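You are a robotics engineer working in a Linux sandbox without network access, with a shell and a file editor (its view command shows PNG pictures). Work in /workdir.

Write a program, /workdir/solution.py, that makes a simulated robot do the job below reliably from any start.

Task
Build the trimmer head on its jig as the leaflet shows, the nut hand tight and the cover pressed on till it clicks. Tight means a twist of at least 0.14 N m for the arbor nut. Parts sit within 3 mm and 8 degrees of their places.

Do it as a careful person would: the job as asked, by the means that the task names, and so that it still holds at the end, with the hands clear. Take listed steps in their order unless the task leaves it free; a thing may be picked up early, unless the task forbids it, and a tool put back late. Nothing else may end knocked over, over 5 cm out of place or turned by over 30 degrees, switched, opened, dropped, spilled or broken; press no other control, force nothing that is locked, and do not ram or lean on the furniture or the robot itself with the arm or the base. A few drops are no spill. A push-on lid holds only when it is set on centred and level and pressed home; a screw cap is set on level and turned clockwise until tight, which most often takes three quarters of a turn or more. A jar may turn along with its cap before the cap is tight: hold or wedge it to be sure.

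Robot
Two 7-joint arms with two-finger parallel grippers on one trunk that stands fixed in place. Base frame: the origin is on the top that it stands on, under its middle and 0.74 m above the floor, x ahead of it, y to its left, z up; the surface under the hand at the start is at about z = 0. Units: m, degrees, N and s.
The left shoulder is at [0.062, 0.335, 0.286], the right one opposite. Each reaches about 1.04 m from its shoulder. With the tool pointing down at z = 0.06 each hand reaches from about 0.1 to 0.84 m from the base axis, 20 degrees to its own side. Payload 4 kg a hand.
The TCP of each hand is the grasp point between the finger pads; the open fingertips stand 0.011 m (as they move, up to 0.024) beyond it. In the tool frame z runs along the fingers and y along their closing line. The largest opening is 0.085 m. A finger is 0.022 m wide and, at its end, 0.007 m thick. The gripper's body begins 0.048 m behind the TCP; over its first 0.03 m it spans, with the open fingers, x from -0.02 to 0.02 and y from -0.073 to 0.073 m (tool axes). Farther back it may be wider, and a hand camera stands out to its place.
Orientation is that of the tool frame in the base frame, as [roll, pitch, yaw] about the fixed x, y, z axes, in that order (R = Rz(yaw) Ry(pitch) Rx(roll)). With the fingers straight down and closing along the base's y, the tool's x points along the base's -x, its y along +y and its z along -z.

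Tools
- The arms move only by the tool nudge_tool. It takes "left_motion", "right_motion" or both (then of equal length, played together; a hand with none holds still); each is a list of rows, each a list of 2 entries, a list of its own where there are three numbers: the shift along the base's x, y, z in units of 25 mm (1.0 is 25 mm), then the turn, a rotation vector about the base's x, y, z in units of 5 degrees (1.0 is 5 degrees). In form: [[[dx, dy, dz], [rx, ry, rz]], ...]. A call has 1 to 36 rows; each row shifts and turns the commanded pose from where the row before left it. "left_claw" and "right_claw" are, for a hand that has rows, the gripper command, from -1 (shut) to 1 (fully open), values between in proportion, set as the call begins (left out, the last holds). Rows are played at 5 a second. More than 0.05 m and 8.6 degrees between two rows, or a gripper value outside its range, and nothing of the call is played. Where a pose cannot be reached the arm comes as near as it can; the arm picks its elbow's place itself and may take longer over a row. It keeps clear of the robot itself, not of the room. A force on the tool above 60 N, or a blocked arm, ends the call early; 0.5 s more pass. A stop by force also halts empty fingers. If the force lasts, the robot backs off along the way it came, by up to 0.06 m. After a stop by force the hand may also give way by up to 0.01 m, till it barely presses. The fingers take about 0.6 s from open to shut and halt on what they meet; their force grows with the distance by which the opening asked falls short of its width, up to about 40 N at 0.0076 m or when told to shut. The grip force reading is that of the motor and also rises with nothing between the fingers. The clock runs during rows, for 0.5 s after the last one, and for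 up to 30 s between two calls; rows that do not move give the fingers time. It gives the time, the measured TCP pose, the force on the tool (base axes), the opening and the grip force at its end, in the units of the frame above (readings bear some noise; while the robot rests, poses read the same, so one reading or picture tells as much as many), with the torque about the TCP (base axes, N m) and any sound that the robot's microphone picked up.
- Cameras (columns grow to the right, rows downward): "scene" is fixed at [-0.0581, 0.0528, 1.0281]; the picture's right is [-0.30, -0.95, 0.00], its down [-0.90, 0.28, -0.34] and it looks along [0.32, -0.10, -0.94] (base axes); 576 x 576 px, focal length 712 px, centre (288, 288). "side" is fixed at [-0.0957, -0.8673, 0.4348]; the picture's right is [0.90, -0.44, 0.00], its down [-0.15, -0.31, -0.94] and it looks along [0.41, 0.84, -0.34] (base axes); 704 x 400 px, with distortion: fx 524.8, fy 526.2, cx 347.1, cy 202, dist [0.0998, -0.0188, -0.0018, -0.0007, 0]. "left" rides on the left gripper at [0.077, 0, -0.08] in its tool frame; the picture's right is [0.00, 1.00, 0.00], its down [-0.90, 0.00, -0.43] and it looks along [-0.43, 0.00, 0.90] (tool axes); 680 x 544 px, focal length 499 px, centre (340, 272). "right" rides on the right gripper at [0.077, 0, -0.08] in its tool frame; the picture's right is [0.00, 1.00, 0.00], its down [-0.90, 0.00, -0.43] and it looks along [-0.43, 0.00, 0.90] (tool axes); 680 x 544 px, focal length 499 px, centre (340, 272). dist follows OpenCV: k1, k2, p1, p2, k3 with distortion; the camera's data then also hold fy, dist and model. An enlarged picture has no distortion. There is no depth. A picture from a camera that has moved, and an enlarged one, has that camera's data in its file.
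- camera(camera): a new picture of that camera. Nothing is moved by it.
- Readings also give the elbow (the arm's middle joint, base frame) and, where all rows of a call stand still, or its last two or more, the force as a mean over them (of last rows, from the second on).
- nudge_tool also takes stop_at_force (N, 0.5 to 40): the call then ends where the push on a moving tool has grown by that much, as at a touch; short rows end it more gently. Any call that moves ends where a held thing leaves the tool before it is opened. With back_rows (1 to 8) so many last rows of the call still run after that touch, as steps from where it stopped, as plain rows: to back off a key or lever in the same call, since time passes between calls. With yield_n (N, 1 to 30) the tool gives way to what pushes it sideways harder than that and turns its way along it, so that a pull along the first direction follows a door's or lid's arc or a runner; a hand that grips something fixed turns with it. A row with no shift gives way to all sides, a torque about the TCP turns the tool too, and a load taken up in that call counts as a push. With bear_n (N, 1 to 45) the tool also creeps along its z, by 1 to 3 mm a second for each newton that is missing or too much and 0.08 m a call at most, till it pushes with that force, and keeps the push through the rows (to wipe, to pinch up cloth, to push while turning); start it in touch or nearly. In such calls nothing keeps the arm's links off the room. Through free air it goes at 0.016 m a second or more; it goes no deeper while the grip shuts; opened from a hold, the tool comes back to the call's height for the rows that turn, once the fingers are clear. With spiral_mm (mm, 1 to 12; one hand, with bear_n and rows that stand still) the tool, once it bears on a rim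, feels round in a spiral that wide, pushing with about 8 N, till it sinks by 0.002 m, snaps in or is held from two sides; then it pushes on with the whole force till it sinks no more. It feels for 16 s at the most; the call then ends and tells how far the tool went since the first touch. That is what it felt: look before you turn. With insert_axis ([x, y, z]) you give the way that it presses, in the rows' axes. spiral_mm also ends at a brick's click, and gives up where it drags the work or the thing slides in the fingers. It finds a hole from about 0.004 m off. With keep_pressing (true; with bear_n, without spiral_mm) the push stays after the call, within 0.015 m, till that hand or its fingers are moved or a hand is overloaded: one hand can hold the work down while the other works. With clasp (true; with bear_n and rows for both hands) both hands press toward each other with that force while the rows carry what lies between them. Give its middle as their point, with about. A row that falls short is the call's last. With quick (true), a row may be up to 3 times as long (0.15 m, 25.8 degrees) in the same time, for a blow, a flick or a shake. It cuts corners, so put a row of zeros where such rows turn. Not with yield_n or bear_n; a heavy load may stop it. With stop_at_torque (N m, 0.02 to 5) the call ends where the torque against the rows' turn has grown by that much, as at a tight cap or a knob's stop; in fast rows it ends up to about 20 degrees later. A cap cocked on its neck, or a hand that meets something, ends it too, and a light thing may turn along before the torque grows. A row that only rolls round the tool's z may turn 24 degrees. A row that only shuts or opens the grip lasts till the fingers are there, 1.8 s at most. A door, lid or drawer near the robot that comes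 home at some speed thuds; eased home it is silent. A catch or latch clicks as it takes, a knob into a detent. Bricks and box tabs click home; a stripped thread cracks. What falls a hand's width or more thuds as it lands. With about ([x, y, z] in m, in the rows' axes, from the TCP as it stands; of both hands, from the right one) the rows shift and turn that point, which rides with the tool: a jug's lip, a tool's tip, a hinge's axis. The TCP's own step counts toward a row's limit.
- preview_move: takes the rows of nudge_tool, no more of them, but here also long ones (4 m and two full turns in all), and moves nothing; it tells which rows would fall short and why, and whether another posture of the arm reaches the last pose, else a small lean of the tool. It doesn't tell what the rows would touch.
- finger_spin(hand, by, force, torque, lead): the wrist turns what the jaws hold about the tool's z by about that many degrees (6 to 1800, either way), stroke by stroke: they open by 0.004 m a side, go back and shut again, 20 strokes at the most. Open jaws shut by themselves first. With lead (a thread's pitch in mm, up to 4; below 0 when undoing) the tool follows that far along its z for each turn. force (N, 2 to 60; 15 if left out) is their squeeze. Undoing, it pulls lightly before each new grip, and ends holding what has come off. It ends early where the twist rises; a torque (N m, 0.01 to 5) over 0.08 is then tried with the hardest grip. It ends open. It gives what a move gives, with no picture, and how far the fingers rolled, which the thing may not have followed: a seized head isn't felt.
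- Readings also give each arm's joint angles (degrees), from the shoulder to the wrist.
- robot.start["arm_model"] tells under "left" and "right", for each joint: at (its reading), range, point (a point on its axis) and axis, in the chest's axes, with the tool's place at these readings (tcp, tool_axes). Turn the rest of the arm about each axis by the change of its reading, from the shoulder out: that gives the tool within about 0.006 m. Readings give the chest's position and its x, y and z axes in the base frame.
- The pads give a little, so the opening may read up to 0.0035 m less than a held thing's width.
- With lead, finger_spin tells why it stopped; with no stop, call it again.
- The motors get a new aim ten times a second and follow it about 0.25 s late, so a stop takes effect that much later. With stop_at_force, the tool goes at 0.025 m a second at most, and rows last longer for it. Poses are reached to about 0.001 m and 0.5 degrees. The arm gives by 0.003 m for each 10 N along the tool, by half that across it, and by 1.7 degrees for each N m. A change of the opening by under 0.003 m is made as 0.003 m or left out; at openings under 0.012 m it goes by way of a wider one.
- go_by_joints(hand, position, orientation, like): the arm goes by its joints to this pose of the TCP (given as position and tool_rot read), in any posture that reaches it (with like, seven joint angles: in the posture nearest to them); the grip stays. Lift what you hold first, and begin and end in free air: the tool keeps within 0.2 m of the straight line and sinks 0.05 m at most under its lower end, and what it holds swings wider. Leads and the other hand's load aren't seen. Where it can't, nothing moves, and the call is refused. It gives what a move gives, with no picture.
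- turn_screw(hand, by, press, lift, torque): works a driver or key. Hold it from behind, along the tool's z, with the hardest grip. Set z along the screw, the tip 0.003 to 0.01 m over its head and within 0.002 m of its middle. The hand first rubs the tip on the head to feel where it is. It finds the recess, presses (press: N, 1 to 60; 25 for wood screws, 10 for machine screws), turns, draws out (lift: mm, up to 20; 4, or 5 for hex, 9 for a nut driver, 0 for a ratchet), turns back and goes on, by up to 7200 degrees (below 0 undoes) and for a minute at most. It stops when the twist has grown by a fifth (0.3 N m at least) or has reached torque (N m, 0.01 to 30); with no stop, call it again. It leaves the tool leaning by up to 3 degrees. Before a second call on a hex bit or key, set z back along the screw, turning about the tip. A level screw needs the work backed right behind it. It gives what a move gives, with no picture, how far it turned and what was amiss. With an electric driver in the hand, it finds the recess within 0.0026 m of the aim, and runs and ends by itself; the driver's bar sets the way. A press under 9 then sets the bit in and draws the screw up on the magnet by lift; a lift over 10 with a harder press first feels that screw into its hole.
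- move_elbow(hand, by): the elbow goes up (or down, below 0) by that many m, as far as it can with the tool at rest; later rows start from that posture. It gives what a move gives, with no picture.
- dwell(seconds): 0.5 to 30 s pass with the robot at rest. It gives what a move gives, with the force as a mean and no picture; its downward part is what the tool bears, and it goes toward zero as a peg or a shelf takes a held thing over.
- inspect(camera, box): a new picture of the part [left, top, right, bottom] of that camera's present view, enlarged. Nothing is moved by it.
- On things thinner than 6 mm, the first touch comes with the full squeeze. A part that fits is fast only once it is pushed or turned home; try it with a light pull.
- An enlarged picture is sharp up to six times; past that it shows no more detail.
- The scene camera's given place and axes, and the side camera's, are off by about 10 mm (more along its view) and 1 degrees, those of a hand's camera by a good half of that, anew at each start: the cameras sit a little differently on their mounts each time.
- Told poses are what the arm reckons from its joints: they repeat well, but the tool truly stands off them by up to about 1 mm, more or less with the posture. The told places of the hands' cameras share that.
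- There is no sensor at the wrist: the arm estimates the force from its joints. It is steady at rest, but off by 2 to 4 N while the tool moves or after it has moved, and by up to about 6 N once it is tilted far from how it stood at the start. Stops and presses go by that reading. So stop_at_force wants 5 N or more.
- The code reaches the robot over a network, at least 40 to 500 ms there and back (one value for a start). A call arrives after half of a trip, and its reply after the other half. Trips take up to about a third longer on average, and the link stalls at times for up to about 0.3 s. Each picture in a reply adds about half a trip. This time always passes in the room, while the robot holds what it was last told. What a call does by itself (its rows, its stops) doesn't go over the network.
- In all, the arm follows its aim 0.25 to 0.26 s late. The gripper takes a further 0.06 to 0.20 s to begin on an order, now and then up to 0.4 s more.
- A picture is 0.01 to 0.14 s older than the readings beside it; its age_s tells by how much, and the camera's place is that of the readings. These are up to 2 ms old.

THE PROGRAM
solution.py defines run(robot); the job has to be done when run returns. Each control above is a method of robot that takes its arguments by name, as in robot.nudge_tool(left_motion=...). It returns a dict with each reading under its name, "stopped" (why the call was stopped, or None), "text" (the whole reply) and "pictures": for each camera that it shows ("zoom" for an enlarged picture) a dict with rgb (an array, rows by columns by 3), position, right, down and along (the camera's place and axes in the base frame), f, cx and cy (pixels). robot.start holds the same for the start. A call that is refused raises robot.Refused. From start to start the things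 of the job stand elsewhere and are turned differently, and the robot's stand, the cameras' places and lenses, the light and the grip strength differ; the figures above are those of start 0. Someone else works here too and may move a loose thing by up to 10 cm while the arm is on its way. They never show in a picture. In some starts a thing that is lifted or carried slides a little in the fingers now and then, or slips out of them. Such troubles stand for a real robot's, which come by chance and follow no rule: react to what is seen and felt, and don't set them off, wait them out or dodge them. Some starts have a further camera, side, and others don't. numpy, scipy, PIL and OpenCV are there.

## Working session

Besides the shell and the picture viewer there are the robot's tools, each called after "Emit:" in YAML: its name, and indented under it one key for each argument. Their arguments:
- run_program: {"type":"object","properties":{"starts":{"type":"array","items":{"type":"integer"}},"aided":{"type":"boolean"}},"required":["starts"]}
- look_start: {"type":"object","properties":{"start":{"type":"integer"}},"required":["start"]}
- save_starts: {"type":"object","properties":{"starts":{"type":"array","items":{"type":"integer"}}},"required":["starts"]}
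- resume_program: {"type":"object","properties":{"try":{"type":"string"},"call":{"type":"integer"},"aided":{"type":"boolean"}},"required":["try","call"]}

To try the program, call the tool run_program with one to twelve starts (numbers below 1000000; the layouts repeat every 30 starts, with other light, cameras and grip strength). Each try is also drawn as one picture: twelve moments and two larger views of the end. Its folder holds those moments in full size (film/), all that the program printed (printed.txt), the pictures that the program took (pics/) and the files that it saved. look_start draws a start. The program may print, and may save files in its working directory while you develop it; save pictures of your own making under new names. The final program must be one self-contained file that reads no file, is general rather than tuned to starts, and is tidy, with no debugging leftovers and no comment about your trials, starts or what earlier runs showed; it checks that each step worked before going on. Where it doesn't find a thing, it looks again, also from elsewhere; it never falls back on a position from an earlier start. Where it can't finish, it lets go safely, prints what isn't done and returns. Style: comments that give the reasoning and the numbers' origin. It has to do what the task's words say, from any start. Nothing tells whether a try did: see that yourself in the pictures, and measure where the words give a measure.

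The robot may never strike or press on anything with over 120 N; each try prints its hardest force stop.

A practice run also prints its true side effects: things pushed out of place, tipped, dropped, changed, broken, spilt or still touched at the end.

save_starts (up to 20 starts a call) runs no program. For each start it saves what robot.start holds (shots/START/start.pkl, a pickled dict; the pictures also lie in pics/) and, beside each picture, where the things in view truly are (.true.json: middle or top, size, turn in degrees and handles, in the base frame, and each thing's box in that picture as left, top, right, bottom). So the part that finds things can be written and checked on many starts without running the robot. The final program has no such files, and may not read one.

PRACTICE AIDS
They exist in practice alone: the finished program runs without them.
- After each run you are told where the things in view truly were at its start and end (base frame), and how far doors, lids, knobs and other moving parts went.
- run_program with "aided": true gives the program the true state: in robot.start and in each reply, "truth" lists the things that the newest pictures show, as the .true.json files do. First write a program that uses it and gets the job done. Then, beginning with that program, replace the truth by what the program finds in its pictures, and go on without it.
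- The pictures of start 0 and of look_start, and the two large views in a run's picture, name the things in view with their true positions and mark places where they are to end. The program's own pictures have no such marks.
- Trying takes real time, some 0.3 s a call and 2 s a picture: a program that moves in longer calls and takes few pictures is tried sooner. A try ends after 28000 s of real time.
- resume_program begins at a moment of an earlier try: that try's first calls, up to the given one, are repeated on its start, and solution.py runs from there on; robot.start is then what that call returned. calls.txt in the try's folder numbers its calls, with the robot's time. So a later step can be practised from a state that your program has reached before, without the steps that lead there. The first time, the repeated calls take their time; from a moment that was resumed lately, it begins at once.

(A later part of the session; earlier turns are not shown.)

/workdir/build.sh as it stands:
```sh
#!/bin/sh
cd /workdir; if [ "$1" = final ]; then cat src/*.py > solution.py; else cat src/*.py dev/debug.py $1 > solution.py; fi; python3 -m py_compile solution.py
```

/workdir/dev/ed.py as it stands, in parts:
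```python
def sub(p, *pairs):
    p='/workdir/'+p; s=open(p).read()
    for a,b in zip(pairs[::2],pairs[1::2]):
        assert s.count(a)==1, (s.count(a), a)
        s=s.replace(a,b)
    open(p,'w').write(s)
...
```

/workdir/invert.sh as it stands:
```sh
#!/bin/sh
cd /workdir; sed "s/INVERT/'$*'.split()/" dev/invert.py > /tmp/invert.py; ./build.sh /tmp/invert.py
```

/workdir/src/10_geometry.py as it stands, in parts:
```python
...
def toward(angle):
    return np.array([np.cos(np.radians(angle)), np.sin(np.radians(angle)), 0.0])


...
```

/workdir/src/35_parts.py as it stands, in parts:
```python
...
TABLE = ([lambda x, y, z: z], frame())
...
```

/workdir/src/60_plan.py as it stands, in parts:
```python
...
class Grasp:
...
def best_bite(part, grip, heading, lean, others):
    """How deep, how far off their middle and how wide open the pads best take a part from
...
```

```bash
cd /workdir && sed -n 280,560p src/70_job.py
```

```text
    def take(self, kind):
        grasp = self.approach(kind)
        arm, shape, pose = grasp.arm, kind.shape, grasp.part.pose
        self.lose_track(grasp.part)
        self.misses.append(grasp.tool)
        # A last look with the fingertips 6 mm short of the part.
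        short = np.clip(finger_tip(grasp.grip.width) - apply(grasp.hold, shape.hull)[:, 2].min() + 6,
                        10, STAND_OFF)
        if arm.feel(backed(grasp.tool_for(pose), short), 2 * TOUCH, 5):
            raise Setback(f"the hand met something on its way to the {kind.name}")
        view = self.close_up(middle_of(grasp.part), 1.2 * shape.radius + 10)
        seen, support = best_fit(view, shape, [pose] if kind.period else spins(kind, pose), 5,
                                 at_rest(view, kind, pose))
        if support < kind.proof or apart(seen, pose) > 3.5:
            raise Setback(f"the {kind.name} is no longer under the hand")
        tool = grasp.tool_for(turned_like(kind, seen, pose))
        arm.settle(backed(tool, short), 1.0)
        if not arm.feel(tool, TOUCH + 3, 5):
            arm.settle(tool, 0.8)
        elif norm((tool - arm.pose)[:3, 3]) > 2:
            raise Setback(f"the hand met something on its way down to the {kind.name}")
        arm.set_jaws(0)
        if not grasp.grip.explains(arm.opening):
            raise Setback(f"the fingers shut to {arm.opening:.0f} mm, which isn't the {kind.name}")
        grasp.hold = inv(arm.pose) @ seen
        self.held, self.misses = grasp, []
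        # Straight up unless that is blocked; the way that the hand came in is known to be free.
        ways = [[raised(arm.pose, LIFT)], [raised(backed(arm.pose, 3), 5), backed(arm.pose, 80)]]
        rooms = [room_along(self.bench.obstacles(), arm.route(way, 10)[2:], load_balls(grasp)).min()
                 for way in ways]
        arm.move(*ways[int(rooms[0] < min(rooms[1], 3))], step=10)

    def holds(self):
        return self.held and self.held.grip.explains(self.arm.opening)

    def look_at_load(self):
        """Measure how the part sits in the fingers; it may have slid or swung between the pads.
        Gives the view, or None if the part can't be made out."""
        grasp, arm = self.held, self.arm
        kind = grasp.part.kind
        if not self.holds():
            raise Setback(f"the {kind.name} has left the fingers")
        view = self.close_up(apply(arm.pose @ grasp.hold, kind.shape.middle),
                             1.2 * kind.shape.radius + 14)
        hold, support = find_hold(view.within(view.told @ inv(arm.mount)), kind, grasp.hold)
        if support < kind.proof:
            return None
        grasp.hold = hold
        return view

    def let_go(self):
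        """Open, and back off in one long row, which also takes up any push that was on."""
        self.held = None
        self.arm.set_jaws(self.arm.opening + 10)
        self.arm.play([self.arm.pose, backed(self.arm.pose, 44)])

    def set_aside(self):
        """Set the held part down on open table, as near to upright as the grasp allows."""
        grasp, arm = self.held, self.arm
        self.look_at_load()
        for pose in itertools.islice(parking_spots(self.bench, grasp), 0, 60, 4):
            tool = grasp.tool_for(pose)
            if self.travel(arm, raised(tool, LIFT), then=[tool, backed(tool, 44)]):
                break
        else:
            raise Setback(f"there is no free spot for the {grasp.part.kind.name}")
        doubt = 4 if self.look_at_load() else 15
        arm.move(raised(grasp.tool_for(pose), doubt + 2), step=15)
        arm.feel(raised(grasp.tool_for(pose), -doubt / 3), TOUCH, 2)
        self.let_go()
        part = placed(grasp.part.kind, pose)
        self.bench.loose.append(part)
        if not on_its_foot(part.pose) and part.kind.flanks is ALL_ROUND:    # it may roll
            self.lose_track(part)

    def hand_over(self):
        """Right a part that is held from below: the hands meet head on above the leaflet, and the
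        other one grips its top. Their closing lines are 60 degrees apart to clear each other."""
        giver, kind = self.arm, self.held.part.kind
        taker, grip = self.arms[giver is self.arms[0]], kind.grips[0]
        self.park(giver)
        giver.cruise(frame((380, 0, 400), turn([-90 * giver.side, 0, 0]) @ DOWN), step=25)
        self.look_at_load()
        part = Part(kind, giver.pose @ self.held.hold)
        _, tool, opening, _ = max((best_bite(part, grip, heading, 0, []) for heading in grip.headings),
                                  key=lambda bite: (part.pose @ bite[1])[[0, 2], 0] @ toward(60)[:2])
        grasp = Grasp(0, taker, part, grip, opening, inv(tool), fits=True)
        taker.cruise(backed(grasp.tool, STAND_OFF), **taker.claw(opening))
        if not taker.feel(grasp.tool, 2 * TOUCH, 5):
            taker.set_jaws(0)
        if grip.explains(taker.opening):
            self.let_go()
            self.arm, self.held = taker, grasp
        else:
            taker.set_jaws(opening)
            taker.move(backed(taker.pose, 44))
        self.switch_to(self.arm)
        self.park(self.arm)

    # Fitting

    def line_up(self, seat):
        """Measure the held part and what it goes onto from one spot, so that the arm's own
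        errors cancel. Gives the seat as the arm reckons it there."""
        bench, kind = self.bench, self.held.part.kind
        views = [self.look_at_load(), self.arm.look()]
        if not views[0]:
            raise Setback(f"the {kind.name} can't be made out between the fingers")
        base = next((part for part in bench.fitted if part.kind.name == kind.base), None)
        shape, guess = (base.kind.shape, base.pose) if base else (JIG, bench.jig)
        for view in views:
            view.screens = [view.screens[0], (kind.shape, self.arm.pose @ self.held.hold),
                            *bench.screens(but=base or JIG)]
        seen, support = refine(views, shape, guess, [1, 1, 1, 0, 0, kind.keyed], 1.5)
        if support < 0.4:
            seen = guess
        yaw = wrap(yaw_of(seen) - yaw_of(bench.jig), 180) if kind.keyed else 0
        return upright(*seen[:2, 3], 0, yaw_of(bench.jig) + yaw) @ inv(bench.jig) @ seat

    def fit(self):
        grasp, arm = self.held, self.arm
        kind = grasp.part.kind
        self.look_at_load()
        seats = [seat @ upright(0, 0, 0, yaw) for seat in self.bench.free_seats(kind)
                 for yaw in range(0, 360, 180 if kind.keyed else 15)]
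        seats.sort(key=lambda seat: arm.strain(grasp.tool_for(seat)) + apart(seat, arm.pose) / 50
                   + norm(turn_between(arm.pose, grasp.tool_for(seat))) / 20)
        for nominal in seats[:8]:
            goal = grasp.tool_for(nominal)
            if self.travel(arm, raised(goal, kind.entry + 14), then=[goal], low_first=True):
                break
        else:
            raise Setback(f"there is no clear way to the jig with the {kind.name}")
        for _ in range(3):
            seat = self.line_up(nominal)
            arm.settle(raised(grasp.tool_for(seat), kind.entry + 3), 0.55)
            if self.screw_on(seat) if kind is NUT else self.push_home(seat):
                break
            arm.move(raised(arm.pose, 30))
            arm.move(raised(grasp.tool_for(seat), kind.entry + 14))
        else:
            raise Setback(f"the {kind.name} doesn't go home")
        self.let_go()
        self.check_seated(kind, seat)

    def gap_to(self, seat):
        return (self.arm.pose @ self.held.hold)[2, 3] - seat[2, 3]

    def lower(self, seat, free_to):
        """Lower the part till it is free_to above its seat, feeling round for the way in if it
        stands on an edge sooner. True if it got there."""
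        arm, kind = self.arm, self.held.part.kind
        arm.feel(raised(self.held.tool_for(seat), -1), TOUCH, 2)
        if self.gap_to(seat) > free_to + 1.5:
            arm.stay(3, bear_n=10, spiral_mm=3, insert_axis=[0, 0, -1])
        if not self.holds():
            raise Setback(f"the {kind.name} has left the fingers")
        return self.gap_to(seat) < free_to + 2

    def push_home(self, seat):
        """Push no harder than it takes: the cover till it clicks, the rest down to the seat."""
        arm, kind = self.arm, self.held.part.kind
        arm.heard = ""
        if not self.lower(seat, kind.snug):
            return False
        for force in (12, 25, 35, 45):
            arm.stay(7, bear_n=force)
            if kind is COVER:
                if "snap" in arm.heard or "click" in arm.heard:
                    return True
            elif force >= kind.press and self.gap_to(seat) < 1.5:
                return True
        return False

    def screw_on(self, seat):
        arm = self.arm
        if not self.lower(seat, THREAD):
            return False
        # The wrist spins about the tool's axis, so that has to be the stud's.
        centred = tool_pose(seat[:3, 3] + [0, 0, THREAD + 5 + finger_tip(self.held.grip.width)],
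                            swing_and_heading(arm.pose)[1])
        if apart(arm.pose, centred) > 1.5 or norm(turn_between(arm.pose, centred)) > 2 or (
                arm.pose[2, 3] > centred[2, 3] + 2):
            arm.set_jaws(self.held.grip.width + 8)
            arm.settle(centred, 0.7)
        for _ in range(4):
            arm.take(self.robot.finger_spin(hand=arm.name, by=1800, lead=PITCH, torque=TIGHT))
            if "torque" in (arm.reply["stopped"] or ""):
                return True
        raise Setback("the nut turns but doesn't get tight")

    def check_seated(self, kind, seat):
        """Look at the part in the head, and from two more sides if that leaves a doubt."""
        def seated(pose):
            # At its full depth a part is guided sideways; spool and knob at last by the cover.
            return abs((pose - seat)[2, 3]) < 2.5 and apart(pose, seat) < 5 and tilt_of(pose) < 6

        view = self.close_up(apply(seat, kind.shape.middle), 1.2 * kind.shape.radius + 10)
        pose, support = best_fit(view, kind.shape, [seat] if kind.keyed else spins(kind, seat), 4,
                                 [1, 1, 1, 2, 2, 5 if kind.period else 0])
        if support < kind.proof or not seated(pose):
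            part = self.examine(kind, apply(seat, kind.shape.middle))
            if not part or not seated(part.pose):
                raise Setback(f"the {kind.name} isn't seen in its seat")
            pose = part.pose
        self.bench.fitted.append(Part(kind, upright(*pose[:2, 3], seat[2, 3], yaw_of(pose))))
        self.lost_at = []

    def add(self, kind):
        for _ in range(5):      # it may take three grasps to stand a part up
            self.take(kind)
            if from_below(self.held.hold):
                self.hand_over()
            if self.held.fits:
                self.fit()
                return
            self.set_aside()
        raise Setback(f"the {kind.name} can't be gripped the way it goes in")

    # The whole

    def free_hand(self):
        """Empty the hand and bring it clear. A part that has left it is first sought below it."""
        if self.holds():
            self.set_aside()
        elif self.held:
            self.lost_at = [(*self.arm.pose[:2, 3], 20)]
            self.let_go()
        elif self.arm and room_along([TABLE, *self.bench.obstacles()], [self.arm.pose],
                                     hand_balls(self.arm.opening, 0)).min() < 40:
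            self.let_go()

    def persist(self, action, attempts):
        for left in reversed(range(attempts)):
            try:
                self.free_hand()
                return action()
            except (Setback, self.robot.Refused) as setback:
                if not left:
                    raise Setback(setback) from setback
                print(f"Trying again, as {setback}.")

    def build(self):
        self.persist(self.get_bearings, 3)
        for kind in STEPS:
            self.persist(self.look_into_head, 3)
            self.persist(partial(self.add, kind), 10)

    def withdraw(self):
        """Leave with empty hands. What can't be carried off is lowered till it rests."""
        with suppress(Setback, self.robot.Refused):
            self.free_hand()
        with suppress(Setback, self.robot.Refused):
            if self.holds():
                self.arm.feel(raised(self.arm.pose, -self.arm.pose[2, 3]), TOUCH, 5)
                self.let_go()
        for arm in sorted(self.arms, key=lambda arm: arm is not self.arm):
            with suppress(Setback, self.robot.Refused):
                self.park(arm)


def run(robot):
    job = Job(robot)
    try:
        job.build()
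        print("The trimmer head is built.")
    except Setback as setback:
        left = ", ".join(kind.name for kind in STEPS[len(job.bench.fitted):])
        print(f"Stopped, as {setback}. Not fitted: {left}.")
    finally:
        job.withdraw()
```

```bash
cd /workdir && cat dev/debug.py; echo ------; cat dev/drop.py; echo ------; cat dev/invert.py; echo -----; cat /tmp/t5.py; echo ----; cat dev/sm.py; echo ----; cat dev/ed.py; echo; cat dev/lib.py
```

```text
# ---- development only ----
import time as _time, traceback as _tb
np.set_printoptions(precision=1, suppress=True, linewidth=200)
_N = [0]; _JOB = [None]
def _log(*a):
    with open('log.txt', 'a') as f: print(' '.join(' '.join(str(x) for x in a).split()), file=f)
def _P6(p): return np.r_[p[:3, 3], Rotation.from_matrix(p[:3, :3]).as_euler('ZYX', True)[::-1]] if tilt_of(p) < 80 or tilt_of(p) > 100 else np.r_[p[:3,3], p[:3,2], p[2,:2]]
def _name(sh): return next((k.name for k in STEPS if k.shape is sh), 'jig')
def _draw(v, items, name):
    im = (255 * (v.rgb[:, :, ::-1] / 255.) ** .7).astype(np.uint8).copy()
    for sh, pose in items:
        P, _, Q, d = v.match(sh, pose, 3); px = v.project(apply(pose, P))
        for p, dd in zip(px, d): cv2.circle(im, tuple(int(round(a * 16)) for a in p), 18, (0, 255, 0) if dd < 2 else (0, 0, 255), -1, cv2.LINE_AA, 4)
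    _N[0] += 1; cv2.imwrite(f'd{_N[0]:03d}_{name}.jpg', im); return f'#{_N[0]}'
def _caller(n=3): return _tb.extract_stack()[-n].name
_best_fit = best_fit
def best_fit(view, shape, poses, *a, **k):
    p, s = _best_fit(view, shape, poses, *a, **k); c = _caller()
    if c not in ('identify', 'find_jig', 'calibrate'): _log('  fit', c, _name(shape), _P6(p), f'{s:.2f}', _draw(view, [(shape, p)], c + '_' + _name(shape)))
    elif c == 'calibrate' and s < .65: _log('  fit', c, f'{s:.2f}', _draw(view, [(shape, p)], c))
    return p, s
_identify = identify; _ID = []
def identify(view, kind, guess):
    p, s = _identify(view, kind, guess); _ID.append(f'{kind.name[:3]}{"F" * bool(tilt_of(p) > 40)}({p[0,3]:.0f},{p[1,3]:.0f}){s:.2f}') if s > .4 else 0; return p, s
_scan = Bench.scan
def scan(self, view, *a, **k):
    _ID.clear(); t = _time.process_time(); f = _scan(self, view, *a, **k)
    _log('  scan', *_ID, '->', [p.kind.name[:3] for p in f], f'{_time.process_time() - t:.1f}s', _draw(view, [(p.kind.shape, p.pose) for p in f], 'scan')); return f
Bench.scan = scan
_take = Arm.take
def take(self, reply):
    _take(self, reply)
    st = [f.name for f in _tb.extract_stack() if f.name not in ('take', 'play', 'wrapped', 'follow')][-2:]
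    extra = {k[:22]: str(v)[:150] for k, v in reply.items() if not k.startswith(('left', 'right', 'chest', 'stopped in', 'arm_model')) and k not in ('text', 'pictures', 'truth', 'time_s') and v}
    if 'changed by as much' in extra.get('stopped', ''): extra['stopped'] = 'touch'
    if 'out of reach' in reply['text']: extra['reach'] = [l[:200] for l in reply['text'].split('\n') if 'out of reach' in l]
    _log('.', self.name[0], reply['time_s'], '/'.join(st), self.pose[:3, 3], 'h%.0f t%.0f' % (swing_and_heading(self.pose)[1], 180 - tilt_of(self.pose)), 'F', self.force.round(), f'w{self.opening:.1f}', extra or '', ('J' + str(np.round(reply[self.name + '_joint angles']).astype(int)) + ' E%.0f' % (self.side * (1000 * reply[self.name + '_elbow'][1] - self.shoulder[1]))) * ('cruise' in st or 'take_posture' in st))
Arm.take = take
_cf = Arm.can_follow
def can_follow(self, poses):
    pm = self.robot.preview_move; out = []
    class R:
        Refused = self.robot.Refused
        def preview_move(s, **k): r = pm(**k); out.append(r['text']); return r
    rb, self.robot = self.robot, R()
    try: ok = _cf(self, poses)
    finally: self.robot = rb
    if not ok: _log('  no way', self.name[0], len(poses), poses[-1][:3, 3].round(), 'h%.0f t%.0f' % (swing_and_heading(poses[-1])[1], 180 - tilt_of(poses[-1])), (out or ['refused'])[0][:230])
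    return ok
Arm.can_follow = can_follow
def _after(name, f):
    g = getattr(Job, name)
    def wrapped(self, *a, **k):
        try: r = g(self, *a, **k)
        except Setback as e: _log('SETBACK', name, e); raise
        f(self, r, *a); return r
    setattr(Job, name, wrapped)
_after('calibrate', lambda j, r, arm: _log('cal', arm.name, _P6(arm.correction), _P6(j.bench.jig)))
_after('stand_off', lambda j, r, parts: _log('grasp', r.part.kind.name, r.arm.name, f'cost {r.cost:.0f} open {r.opening:.0f} width {r.grip.width}', 'fits' * bool(r.fits), r.hold[:3, 3]))
_find_hold = find_hold
def find_hold(view, kind, hold):
    h, s = _find_hold(view, kind, hold); _log('  load', _P6(frame(axes=DOWN) @ h), f'{s:.2f}', _draw(view, [(kind.shape, h)], 'load')); return h, s
_find_tumbled = find_tumbled
def find_tumbled(views, kind, point):
    import pickle
    t = _time.process_time(); f = _find_tumbled(views, kind, point); t = _time.process_time() - t
    if f:
        ids = [_draw(v, [(kind.shape, f[0][0])], 'examine_' + kind.name) for v in views]
        _log('  examine', kind.name, point, '->', apply(f[0][0], kind.shape.middle), 'tilt %.0f' % tilt_of(f[0][0]), f'{t:.0f}s', f'{f[0][1]:.2f}', *ids)
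        b = _JOB[0].bench
        pickle.dump(dict(kind=kind.name, point=point, jig=b.jig, fitted=[(p.kind.name, p.pose) for p in b.fitted], views=[(v.rgb, v.f, v.centre, v.pose, v.screens[0][1]) for v in views]), open(f'ex{_N[0]:03d}.pkl', 'wb'))
    return f
_init = Job.__init__
def init(self, robot): _init(self, robot); _JOB[0] = self
Job.__init__ = init
_so = Job.stand_off
def stand_off(self, parts):
    import pickle; b = self.bench
    pickle.dump(dict(jig=b.jig, leaflet=b.leaflet, table=b.table, fitted=[(p.kind.name, p.pose) for p in b.fitted], loose=[(p.kind.name, p.pose) for p in b.loose], parts=[b.loose.index(p) for p in parts], shoulders=[a.shoulder for a in self.arms], poses=[a.pose for a in self.arms]), open(f'so{_N[0]:03d}.pkl', 'wb'))
    return _so(self, parts)
Job.stand_off = stand_off
_after('line_up', lambda j, r, seat: _log('  seat', _P6(inv(seat) @ r)))
_after('lower', lambda j, r, seat, f: _log('  lowered', r, f'gap {j.gap_to(seat):.1f}', (j.arm.pose @ j.held.hold)[:2, 3] - seat[:2, 3]))
_after('add', lambda j, r, kind: _log('FITTED', kind.name))
_changes = changes
def changes(before, view, level):
    m = _changes(before, view, level); _N[0] += 1
    cv2.imwrite(f'd{_N[0]:03d}_diff.jpg', np.hstack([(255 * (view.rgb[:, :, ::-1] / 255.) ** .7).astype(np.uint8), cv2.cvtColor((255 * m).astype(np.uint8), cv2.COLOR_GRAY2BGR)])); return m
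_refine = refine
def refine(views, shape, pose, spread, reach):
    p, s = _refine(views, shape, pose, spread, reach)
    if len(views) == 1 and _caller() == 'examine': _log('  verify', f'{s:.2f}', _draw(views[0], [(shape, p)], 'verify'))
    return p, s
_after('get_bearings', lambda j, r: _log('NOTE leaflet', apply(j.bench.leaflet, (96, 0, 0))[:2].round(), round(yaw_of(j.bench.leaflet)), 'loose', len(j.bench.loose)))
------

# practice only: let go of each part once near the end of its carry
_RNG = [None]; _DROPPED = set()
_DROP = set(DROPKINDS)
_travel = Job.travel
def travel(self, arm, goal, then=(), low_first=False, **options):
    n = len(self.bench.fitted)
    if _RNG[0] is None: _RNG[0] = np.random.default_rng(int(abs(self.bench.jig[0, 3]) * 1e4) % 99991)
    if low_first and n not in _DROPPED and self.held.part.kind.name in _DROP:
        _DROPPED.add(n)
        for way in itertools.islice(clear_ways(self.bench, arm, goal, load_balls(self.held), True), 8):
            if arm.can_follow(way):
                poses = arm.route(way, 12); k = len(poses) - int(_RNG[0].integers(1, min(8, len(poses) - 2)))
                arm.play(poses[:k]); _log('NOTE DROP', self.held.part.kind.name[:3], apply(inv(self.bench.jig), (arm.pose @ self.held.hold)[:3, 3]).round())
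                arm.set_jaws(arm.opening + 30); arm.set_jaws(0)
                raise Setback('dropped')
    return _travel(self, arm, goal, then, low_first, **options)
Job.travel = travel
------

# practice only: turn some parts over before the job, and forget that
_gb = Job.get_bearings; _DONE = []
def get_bearings(self):
    global best_bite
    _gb(self)
    for kind in [k for k in (SPOOL, KNOB, COVER) if k.name in INVERT]:
        for _ in range(5):
            try:
                self.free_hand(); self.take(kind)
                if not self.held.fits: self.set_aside(); continue
                bb, grips = best_bite, kind.grips
                best_bite = lambda p, g, h, l, o: bb(p, g, h, 180, o); kind.grips = grips[::-1]
                try: self.hand_over()
                finally: best_bite, kind.grips = bb, grips
                _log('NOTE reversed', kind.name, from_below(self.held.hold))
                ps = globals()['parking_spots']
                self.set_aside(); break
            except Setback as e: _log('NOTE hook', e)
        for p in self.bench.loose:
            if p.kind is kind: p.pose = upright(*middle_of(p)[:2])
        self.lost_at = []
Job.get_bearings = get_bearings
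-----
exec(open('/workdir/dev/lib.py').read())
b,arms,parts=load_so(sorted(glob.glob('runs/043_start99/so*.pkl'))[0])
for k in (HOUSING,SPOOL,KNOB,COVER):
    old=next(p for p in b.loose if p.kind is k); p=Part(k,resting(k.shape,turn([180 if k is not SPOOL else 160,0,0]),old.pose[:2,3])); b.loose[b.loose.index(old)]=p
    for G in grasps_by_rank(b,arms,[p]):
        G=sorted(G,key=lambda g:g.cost)
        if G: g=G[0]; print(k.name,len(G),round(g.cost),g.grip.width,g.opening,g.hold[:3,2],g.hold[:3,3],from_below(g.hold)); break
    air=Part(k,frame((380,0,400),turn([90,0,0])))
    print('   take over',[(x[0].round(),x[1][:3,3],x[2]) if x else x for x in (best_bite(air,k.grips[0],90,0,[]),best_bite(air,k.grips[1],90,180,[]))])
----
import os,sys,glob,re
for a in sys.argv[1:]:
  for d in sorted(glob.glob(f'/workdir/runs/{a}*')):
    try: L=open(d+'/log.txt').read().split('\n')
    except OSError: continue
    out=[]; cur=''
    for i,l in enumerate(L):
        w=l.split()
        if not w: continue
        if w[0]=='grasp': cur+=f' {w[1][:3]}:{w[2][0]}{w[4]}'
        elif w[0]=='lowered': cur+=f' g{w[3]}' + ('' if w[1]=='True' else '!')
        elif 'lower/stay' in l: cur+=' SP'
        elif w[0]=='no': cur+='~'
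        elif w[0]=='fit' and w[1]=='check_seated': cur+=' c'+w[-2].lstrip('0')
        elif w[0]=='load' and float(w[-2])<.65: cur+=' L'+w[-2][1:]
        elif w[0]=='examine': cur+=f' x{w[-5]}/{w[-3][1:]}'
        elif w[0]=='verify': cur+='v'+w[1][2:]
        elif w[0]=='FITTED': cur+=' |'
        elif w[0]=='NOTE': cur+=f' <{i+1}:'+' '.join(w[1:])+'>'
        elif w[0]=='SETBACK' and not L[i-1].startswith('SETBACK'): cur+=f' [{i+1}:'+' '.join(w[2:])[:70]+']'
        if 'hardest press' in l and 'PRESS' not in cur: cur+=f' PRESS@{i+1}'
        m=re.search(r"'heard': '([^']*)'",l)
        if m: cur+=f' *{m.group(1)}*'
    if not os.environ.get('V'): cur=re.sub(r' g-?[0-9.]+(?=[ ~]|$)| c[0-9.]+','',cur)
    print(d.split('/')[-1],re.sub('~{3,}','~~~',cur)[:1200])
----
def sub(p, *pairs):
    p='/workdir/'+p; s=open(p).read()
    for a,b in zip(pairs[::2],pairs[1::2]):
        assert s.count(a)==1, (s.count(a), a)
        s=s.replace(a,b)
    open(p,'w').write(s)
def between(p, a, b, new):
    p='/workdir/'+p; s=open(p).read(); assert s.count(a)==1,(s.count(a),a); i=s.index(a); j=s.index(b,i+1) if b else len(s)
    open(p,'w').write(s[:i]+new+s[j:])

import pickle,glob,sys,json,time,os
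for f in sorted(glob.glob('/workdir/src/*.py')): exec(compile(open(f).read(),f,'exec'))
np.set_printoptions(precision=2,suppress=True,linewidth=200)
TRUTH={int(k):v for k,v in json.load(open('/workdir/truth30.json')).items()}
def bright(v): return (255*(v.rgb[:,:,::-1]/255.)**.65).astype(np.uint8).copy()
def draw(v,items,name=None):
    im=bright(v)
    for sh,pose in items:
        P,N,Q,d=v.match(sh,pose,3); px=v.project(apply(pose,P))
        for p,dd in zip(px,d): cv2.circle(im,tuple(int(round(a*16)) for a in p),18,(0,255,0) if dd<1.5 else (0,0,255),-1,cv2.LINE_AA,4)
    if name: cv2.imwrite(f'/workdir/pics/{name}.png',im)
    return im
def load_view(path, corr=None):
    j=json.load(open(path.replace('.png','.json'))); j['rgb']=cv2.imread(path)[:,:,::-1].copy()
    return View(j) if corr is None else View(j, frame(corr[:3], Rotation.from_euler('xyz',corr[3:],True).as_matrix()))
MOUNT=frame((77,0,-80),Rotation.from_matrix(np.column_stack([[0,1,0],[-.9035,0,-.4286],[-.4286,0,.9035]])).as_matrix())
import re
_TH={}
def raw_for(d,n):
    f=glob.glob(f'{d}/d{n:03d}_*')[0]; a=cv2.resize(cv2.imread(f),(64,64),interpolation=cv2.INTER_AREA).astype(float)
    if d not in _TH: _TH[d]={g:cv2.resize(255*(cv2.imread(g,cv2.IMREAD_REDUCED_COLOR_4)/255.)**.7,(64,64),interpolation=cv2.INTER_AREA) for g in glob.glob(d+'/pics/*.png')}
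    return min((np.abs(a-b).mean(),g) for g,b in _TH[d].items())[1]
def cals(d): return {l.split()[1][0]:np.array(re.sub(r'[\[\]]',' ',l).split()[2:],float) for l in open(d+'/log.txt') if l.startswith('cal')}
def P6(p): return np.r_[p[:3, 3], Rotation.from_matrix(p[:3, :3]).as_euler('xyz', True)]
def fromP6(c): return frame(c[:3], Rotation.from_euler('xyz',c[3:],True).as_matrix())
KIND={k.name:k for k in STEPS}
def fake_arm(name,shoulder,pose):
    a=Arm.__new__(Arm); a.name,a.shoulder,a.pose,a.mount=name,shoulder,pose,MOUNT; a.side=np.sign(shoulder[1]); a.by_wall=False; return a
def load_so(path):
    d=pickle.load(open(path,'rb')); b=Bench(d['shoulders']); b.jig,b.leaflet,b.table=d['jig'],d['leaflet'],d['table']
    b.fitted=[Part(KIND[k],p) for k,p in d['fitted']]; b.loose=[Part(KIND[k],p) for k,p in d['loose']]
    return b,[fake_arm(*a) for a in zip(('left','right'),d['shoulders'],d['poses'])],[b.loose[i] for i in d['parts']]
def load_ex(path):
    d=pickle.load(open(path,'rb')); vs=[]
    for rgb,f,c,pose,tool in d['views']:
        v=View(dict(rgb=rgb,f=f,cx=c[0]+.5,cy=c[1]+.5,position=pose[:3,3]/1000,right=pose[:3,0],down=pose[:3,1],along=pose[:3,2]))
        v.screens=[(fingers_shape(85),tool)]+[(KIND[k].shape,p) for k,p in d['fitted']]+[(JIG,d['jig'])]; vs.append(v)
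    return vs,KIND[d['kind']],d['point'],d
def set_view(e):
    v=load_view('/workdir/'+e['f'],e['cal']); tool=v.told@inv(mount_of(e)); jig=fromP6(e['jig']); k=KIND[e['kind']]
    v.screens=[(fingers_shape(e['w']),tool),(JIG,jig)]+[(q.shape,jig@upright(0,*q.seats[0])) for q in STEPS[:e['nf']] if q is not EYELET]
    pose=fromP6(e['p'])
    if e['what']=='load': pose=tool@frame(axes=DOWN)@pose
    return v,k,pose,tool
MOUNT=pickle.load(open('/workdir/dev/mount.pkl','rb'))
_MT={}
def mount_of(e):
    s=int(e['d'].split('start')[1]); side='left' if np.allclose(cals('/workdir/'+e['d'])['l'][:6],e['cal']) else 'right'
    if s>29: return MOUNT
    if (s,side) not in _MT:
        class R: start=pickle.load(open(f'/workdir/shots/{s}/start.pkl','rb'))
        _MT[s,side]=Arm(R,side).mount
    return _MT[s,side]
```

```bash
cd /workdir && python3 - <<'E'
exec(open('dev/ed.py').read())
sub('src/70_job.py', '''        _, tool, opening, _ = max((best_bite(part, grip, heading, 0, []) for heading in grip.headings),
                                  key=lambda bite: (part.pose @ bite[1])[[0, 2], 0] @ toward(60)[:2])
        grasp = Grasp(0, taker, part, grip, opening, inv(tool), fits=True)
''','''        heading = max(grip.headings, key=lambda heading: (
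            part.pose[[0, 2], :3] @ toward(heading) @ toward(60)[:2]))
        cost, tool, opening, fits = best_bite(part, grip, heading, 0, [TABLE])
        grasp = Grasp(cost, taker, part, grip, opening, inv(tool), fits)
''')
E
sed -i 's/90,0,\[\])/90,0,[TABLE])/; s/90,180,\[\])/90,180,[TABLE])/' /tmp/t5.py; python3 /tmp/t5.py; ./invert.sh spool knob cover; cat dev/mont.py
```

```text
housing 4 234 43 51 [-0.71  0.    0.71] [ -6.88 -30.3   17.94] False
   take over [(np.float64(4.0), array([49.4 , -0.  , 42.27]), 21), None]
spool 251 156 82.2 85.0 [ 0.26 -0.    0.97] [ -2.98  -0.   -10.7 ] True
   take over [(np.float64(8.0), array([ 0.  ,  0.  , 48.48]), 40), (np.float64(154.0), array([-0.  , -0.  , 11.09]), 85.0)]
knob 217 154 54 70 [ 0. -0.  1.] [-0.   -0.    9.15] True
   take over [(np.float64(4.0), array([ 0.  ,  0.  , 26.92]), 60), (np.float64(154.0), array([-0.  , -0.  , -9.15]), 70)]
cover 197 154 35.4 51.4 [0. 0. 1.] [  0.   -37.9    8.03] True
   take over [(np.float64(8.0), array([ 0.  ,  0.  , 30.09]), 67.8), (np.float64(154.0), array([37.9 , -0.  , -8.03]), 51.4)]
import sys,cv2,numpy as np,os
# usage: mont.py out cols width gamma files...
out,cols,w,g=sys.argv[1],int(sys.argv[2]),int(sys.argv[3]),float(sys.argv[4])
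I=[]
for f in sys.argv[5:]:
    im=cv2.imread(f); h=int(w*0.8); s=min(w/im.shape[1],h/im.shape[0])
    im=cv2.resize(im,None,fx=s,fy=s,interpolation=cv2.INTER_AREA); im=(255*(im/255.)**g).astype(np.uint8)
    c=np.zeros((h,w,3),np.uint8); c[:im.shape[0],:im.shape[1]]=im[:h,:w]
    cv2.putText(c,'/'.join(f.split('/')[-2:])[:-4][-30:],(4,16),0,0.5,(0,255,255),1); I.append(c)
while len(I)%cols: I.append(np.zeros_like(I[0]))
cv2.imwrite('/workdir/pics/'+out+'.png',np.vstack([np.hstack(I[i:i+cols]) for i in range(0,len(I),cols)]))
```

```bash
cd /workdir && grep -n "def hand_over" -A 26 src/70_job.py && tail -22 solution.py && ls runs | tail -3
```

```text
355:    def hand_over(self):
356-        """Right a part that is held from below: the hands meet head on above the leaflet, and the
357-        other one grips its top. Their closing lines are 60 degrees apart to clear each other."""
358-        giver, kind = self.arm, self.held.part.kind
359-        taker, grip = self.arms[giver is self.arms[0]], kind.grips[0]
360-        self.park(giver)
361-        giver.cruise(frame((380, 0, 400), turn([-90 * giver.side, 0, 0]) @ DOWN), step=25)
362-        self.look_at_load()
363-        part = Part(kind, giver.pose @ self.held.hold)
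364-        heading = max(grip.headings, key=lambda heading: (
365-            part.pose[[0, 2], :3] @ toward(heading) @ toward(60)[:2]))
366-        cost, tool, opening, fits = best_bite(part, grip, heading, 0, [TABLE])
367-        grasp = Grasp(cost, taker, part, grip, opening, inv(tool), fits)
368-        taker.cruise(backed(grasp.tool, STAND_OFF), **taker.claw(opening))
369-        if not taker.feel(grasp.tool, 2 * TOUCH, 5):
370-            taker.set_jaws(0)
371-        if grip.explains(taker.opening):
372-            self.let_go()
373-            self.arm, self.held = taker, grasp
374-        else:
375-            taker.set_jaws(opening)
376-            taker.move(backed(taker.pose, 44))
377-        self.switch_to(self.arm)
378-        self.park(self.arm)
379-
380-    # Fitting
381-
# practice only: turn some parts over before the job, and forget that
_gb = Job.get_bearings; _DONE = []
def get_bearings(self):
    global best_bite
    _gb(self)
    for kind in [k for k in (SPOOL, KNOB, COVER) if k.name in 'spool knob cover'.split()]:
        for _ in range(5):
            try:
                self.free_hand(); self.take(kind)
                if not self.held.fits: self.set_aside(); continue
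                bb, grips = best_bite, kind.grips
                best_bite = lambda p, g, h, l, o: bb(p, g, h, 180, o); kind.grips = grips[::-1]
                try: self.hand_over()
                finally: best_bite, kind.grips = bb, grips
                _log('NOTE reversed', kind.name, from_below(self.held.hold))
                ps = globals()['parking_spots']
                self.set_aside(); break
            except Setback as e: _log('NOTE hook', e)
        for p in self.bench.loose:
            if p.kind is kind: p.pose = upright(*middle_of(p)[:2])
        self.lost_at = []
Job.get_bearings = get_bearings
043_start69
043_start94
043_start99
```

```bash
cd /workdir && sed -i 's/bb(p, g, h, 180, o)/bb(p, g, h + 180, 180, o)/' dev/invert.py && ./invert.sh spool knob cover && echo ok
```

```text
ok
```

Emit:
run_program:
  starts: [41,114]

```text
start 41: the program ran to its end; ended at 1318 s after 661 calls; force stops 0; side effects: none; picture: runs/044_start41/film.png
truly, at the start (base frame, m): head housing middle [0.346, 0.364, 0.018], turned -154.0 degrees; line eyelet middle [0.315, 0.003, 0.008], turned 123.0 degrees; line eyelet middle [0.3, -0.157, 0.008], turned -141.0 degrees; head spring middle [0.311, 0.214, 0.012], turned -96.0 degrees; wound spool middle [0.177, 0.032, 0.018], turned -5.0 degrees; bump knob middle [0.131, -0.165, 0.014], turned -151.0 degrees; arbor nut middle [0.126, 0.143, 0.008], turned 112.0 degrees; head cover middle [0.485, -0.17, 0.01], turned -176.0 degrees; leaflet middle [0.592, 0.213, 0.133], turned -86.0 degrees
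truly, at the end (base frame, m): head housing middle [0.305, 0.1, 0.063], turned 90.0 degrees; line eyelet middle [0.305, 0.148, 0.073], turned 90.0 degrees; head spring middle [0.305, 0.101, 0.061], turned -93.0 degrees; wound spool middle [0.305, 0.1, 0.071], turned 150.0 degrees; bump knob middle [0.305, 0.101, 0.092], turned -132.0 degrees; head cover middle [0.305, 0.1, 0.086], turned -10.0 degrees; leaflet middle [0.592, 0.213, 0.133], turned -86.0 degrees
Trying again, as the cover is no longer under the hand.
The trimmer head is built.

start 114: the program ran to its end; ended at 1838 s after 932 calls; force stops 0; side effects: none; picture: runs/044_start114/film.png
truly, at the start (base frame, m): head housing middle [0.624, 0.235, 0.018], turned 67.0 degrees; line eyelet middle [0.605, -0.027, 0.008], turned -53.0 degrees; line eyelet middle [0.239, -0.033, 0.008], turned -66.0 degrees; head spring middle [0.678, 0.043, 0.012], turned -85.0 degrees; wound spool middle [0.196, 0.205, 0.018], turned 115.0 degrees; bump knob middle [0.41, 0.189, 0.014], turned -165.0 degrees; arbor nut middle [0.552, 0.034, 0.008], turned 58.0 degrees; head cover middle [0.215, -0.193, 0.01], turned 5.0 degrees; leaflet middle [0.563, -0.283, 0.133], turned 172.0 degrees
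truly, at the end (base frame, m): head housing middle [0.45, -0.005, 0.063], turned 1.0 degrees; line eyelet middle [0.498, -0.005, 0.073], turned 1.0 degrees; line eyelet middle [0.402, -0.006, 0.073], turned 2.0 degrees; head spring middle [0.45, -0.006, 0.061], turned -85.0 degrees; wound spool middle [0.251, -0.151, 0.018], turned 71.0 degrees; bump knob middle [0.281, 0.059, 0.014], turned -136.0 degrees; arbor nut middle [0.45, -0.005, 0.061], turned 55.0 degrees; head cover middle [0.371, 0.178, 0.01], turned 66.0 degrees; leaflet middle [0.563, -0.283, 0.133], turned 172.0 degrees
Trying again, as the right arm didn't get there: stopped in row 12 (right hand): the arm was blocked; the commanded pose is now the measured one.
Trying again, as the right arm didn't get there: stopped in row 12 (right hand): the arm was blocked (forearm on something outside); the commanded pose is now the measured one.
Trying again, as the right arm didn't get there: stopped in row 12 (right hand): the arm was blocked; the commanded pose is now the measured one.
Trying again, as the right arm didn't get there: stopped in row 12 (right hand): the arm was blocked; the commanded pose is now the measured one.
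Trying again, as the right arm didn't get there: stopped in row 12 (right hand): the arm was blocked; the commanded pose is now the measured one.
Trying again, as the right arm didn't get there: stopped in row 12 (right hand): the arm was blocked; the commanded pose is now the measured one.
Trying again, as the right arm didn't get there: stopped in row 12 (right hand): the arm was blocked; the commanded pose is now the measured one.
Trying again, as the right arm didn't get there: stopped in row 12 (right hand): the arm was blocked; the commanded pose is now the measured one.
Trying again, as the right arm didn't get there: stopped in row 12 (right hand): the arm was blocked; the commanded pose is now the measured one.
Stopped, as the right arm didn't get there: stopped in row 12 (right hand): the arm was blocked (forearm on something outside); the commanded pose is now the measured one. Not fitted: spool, knob, cover.
```

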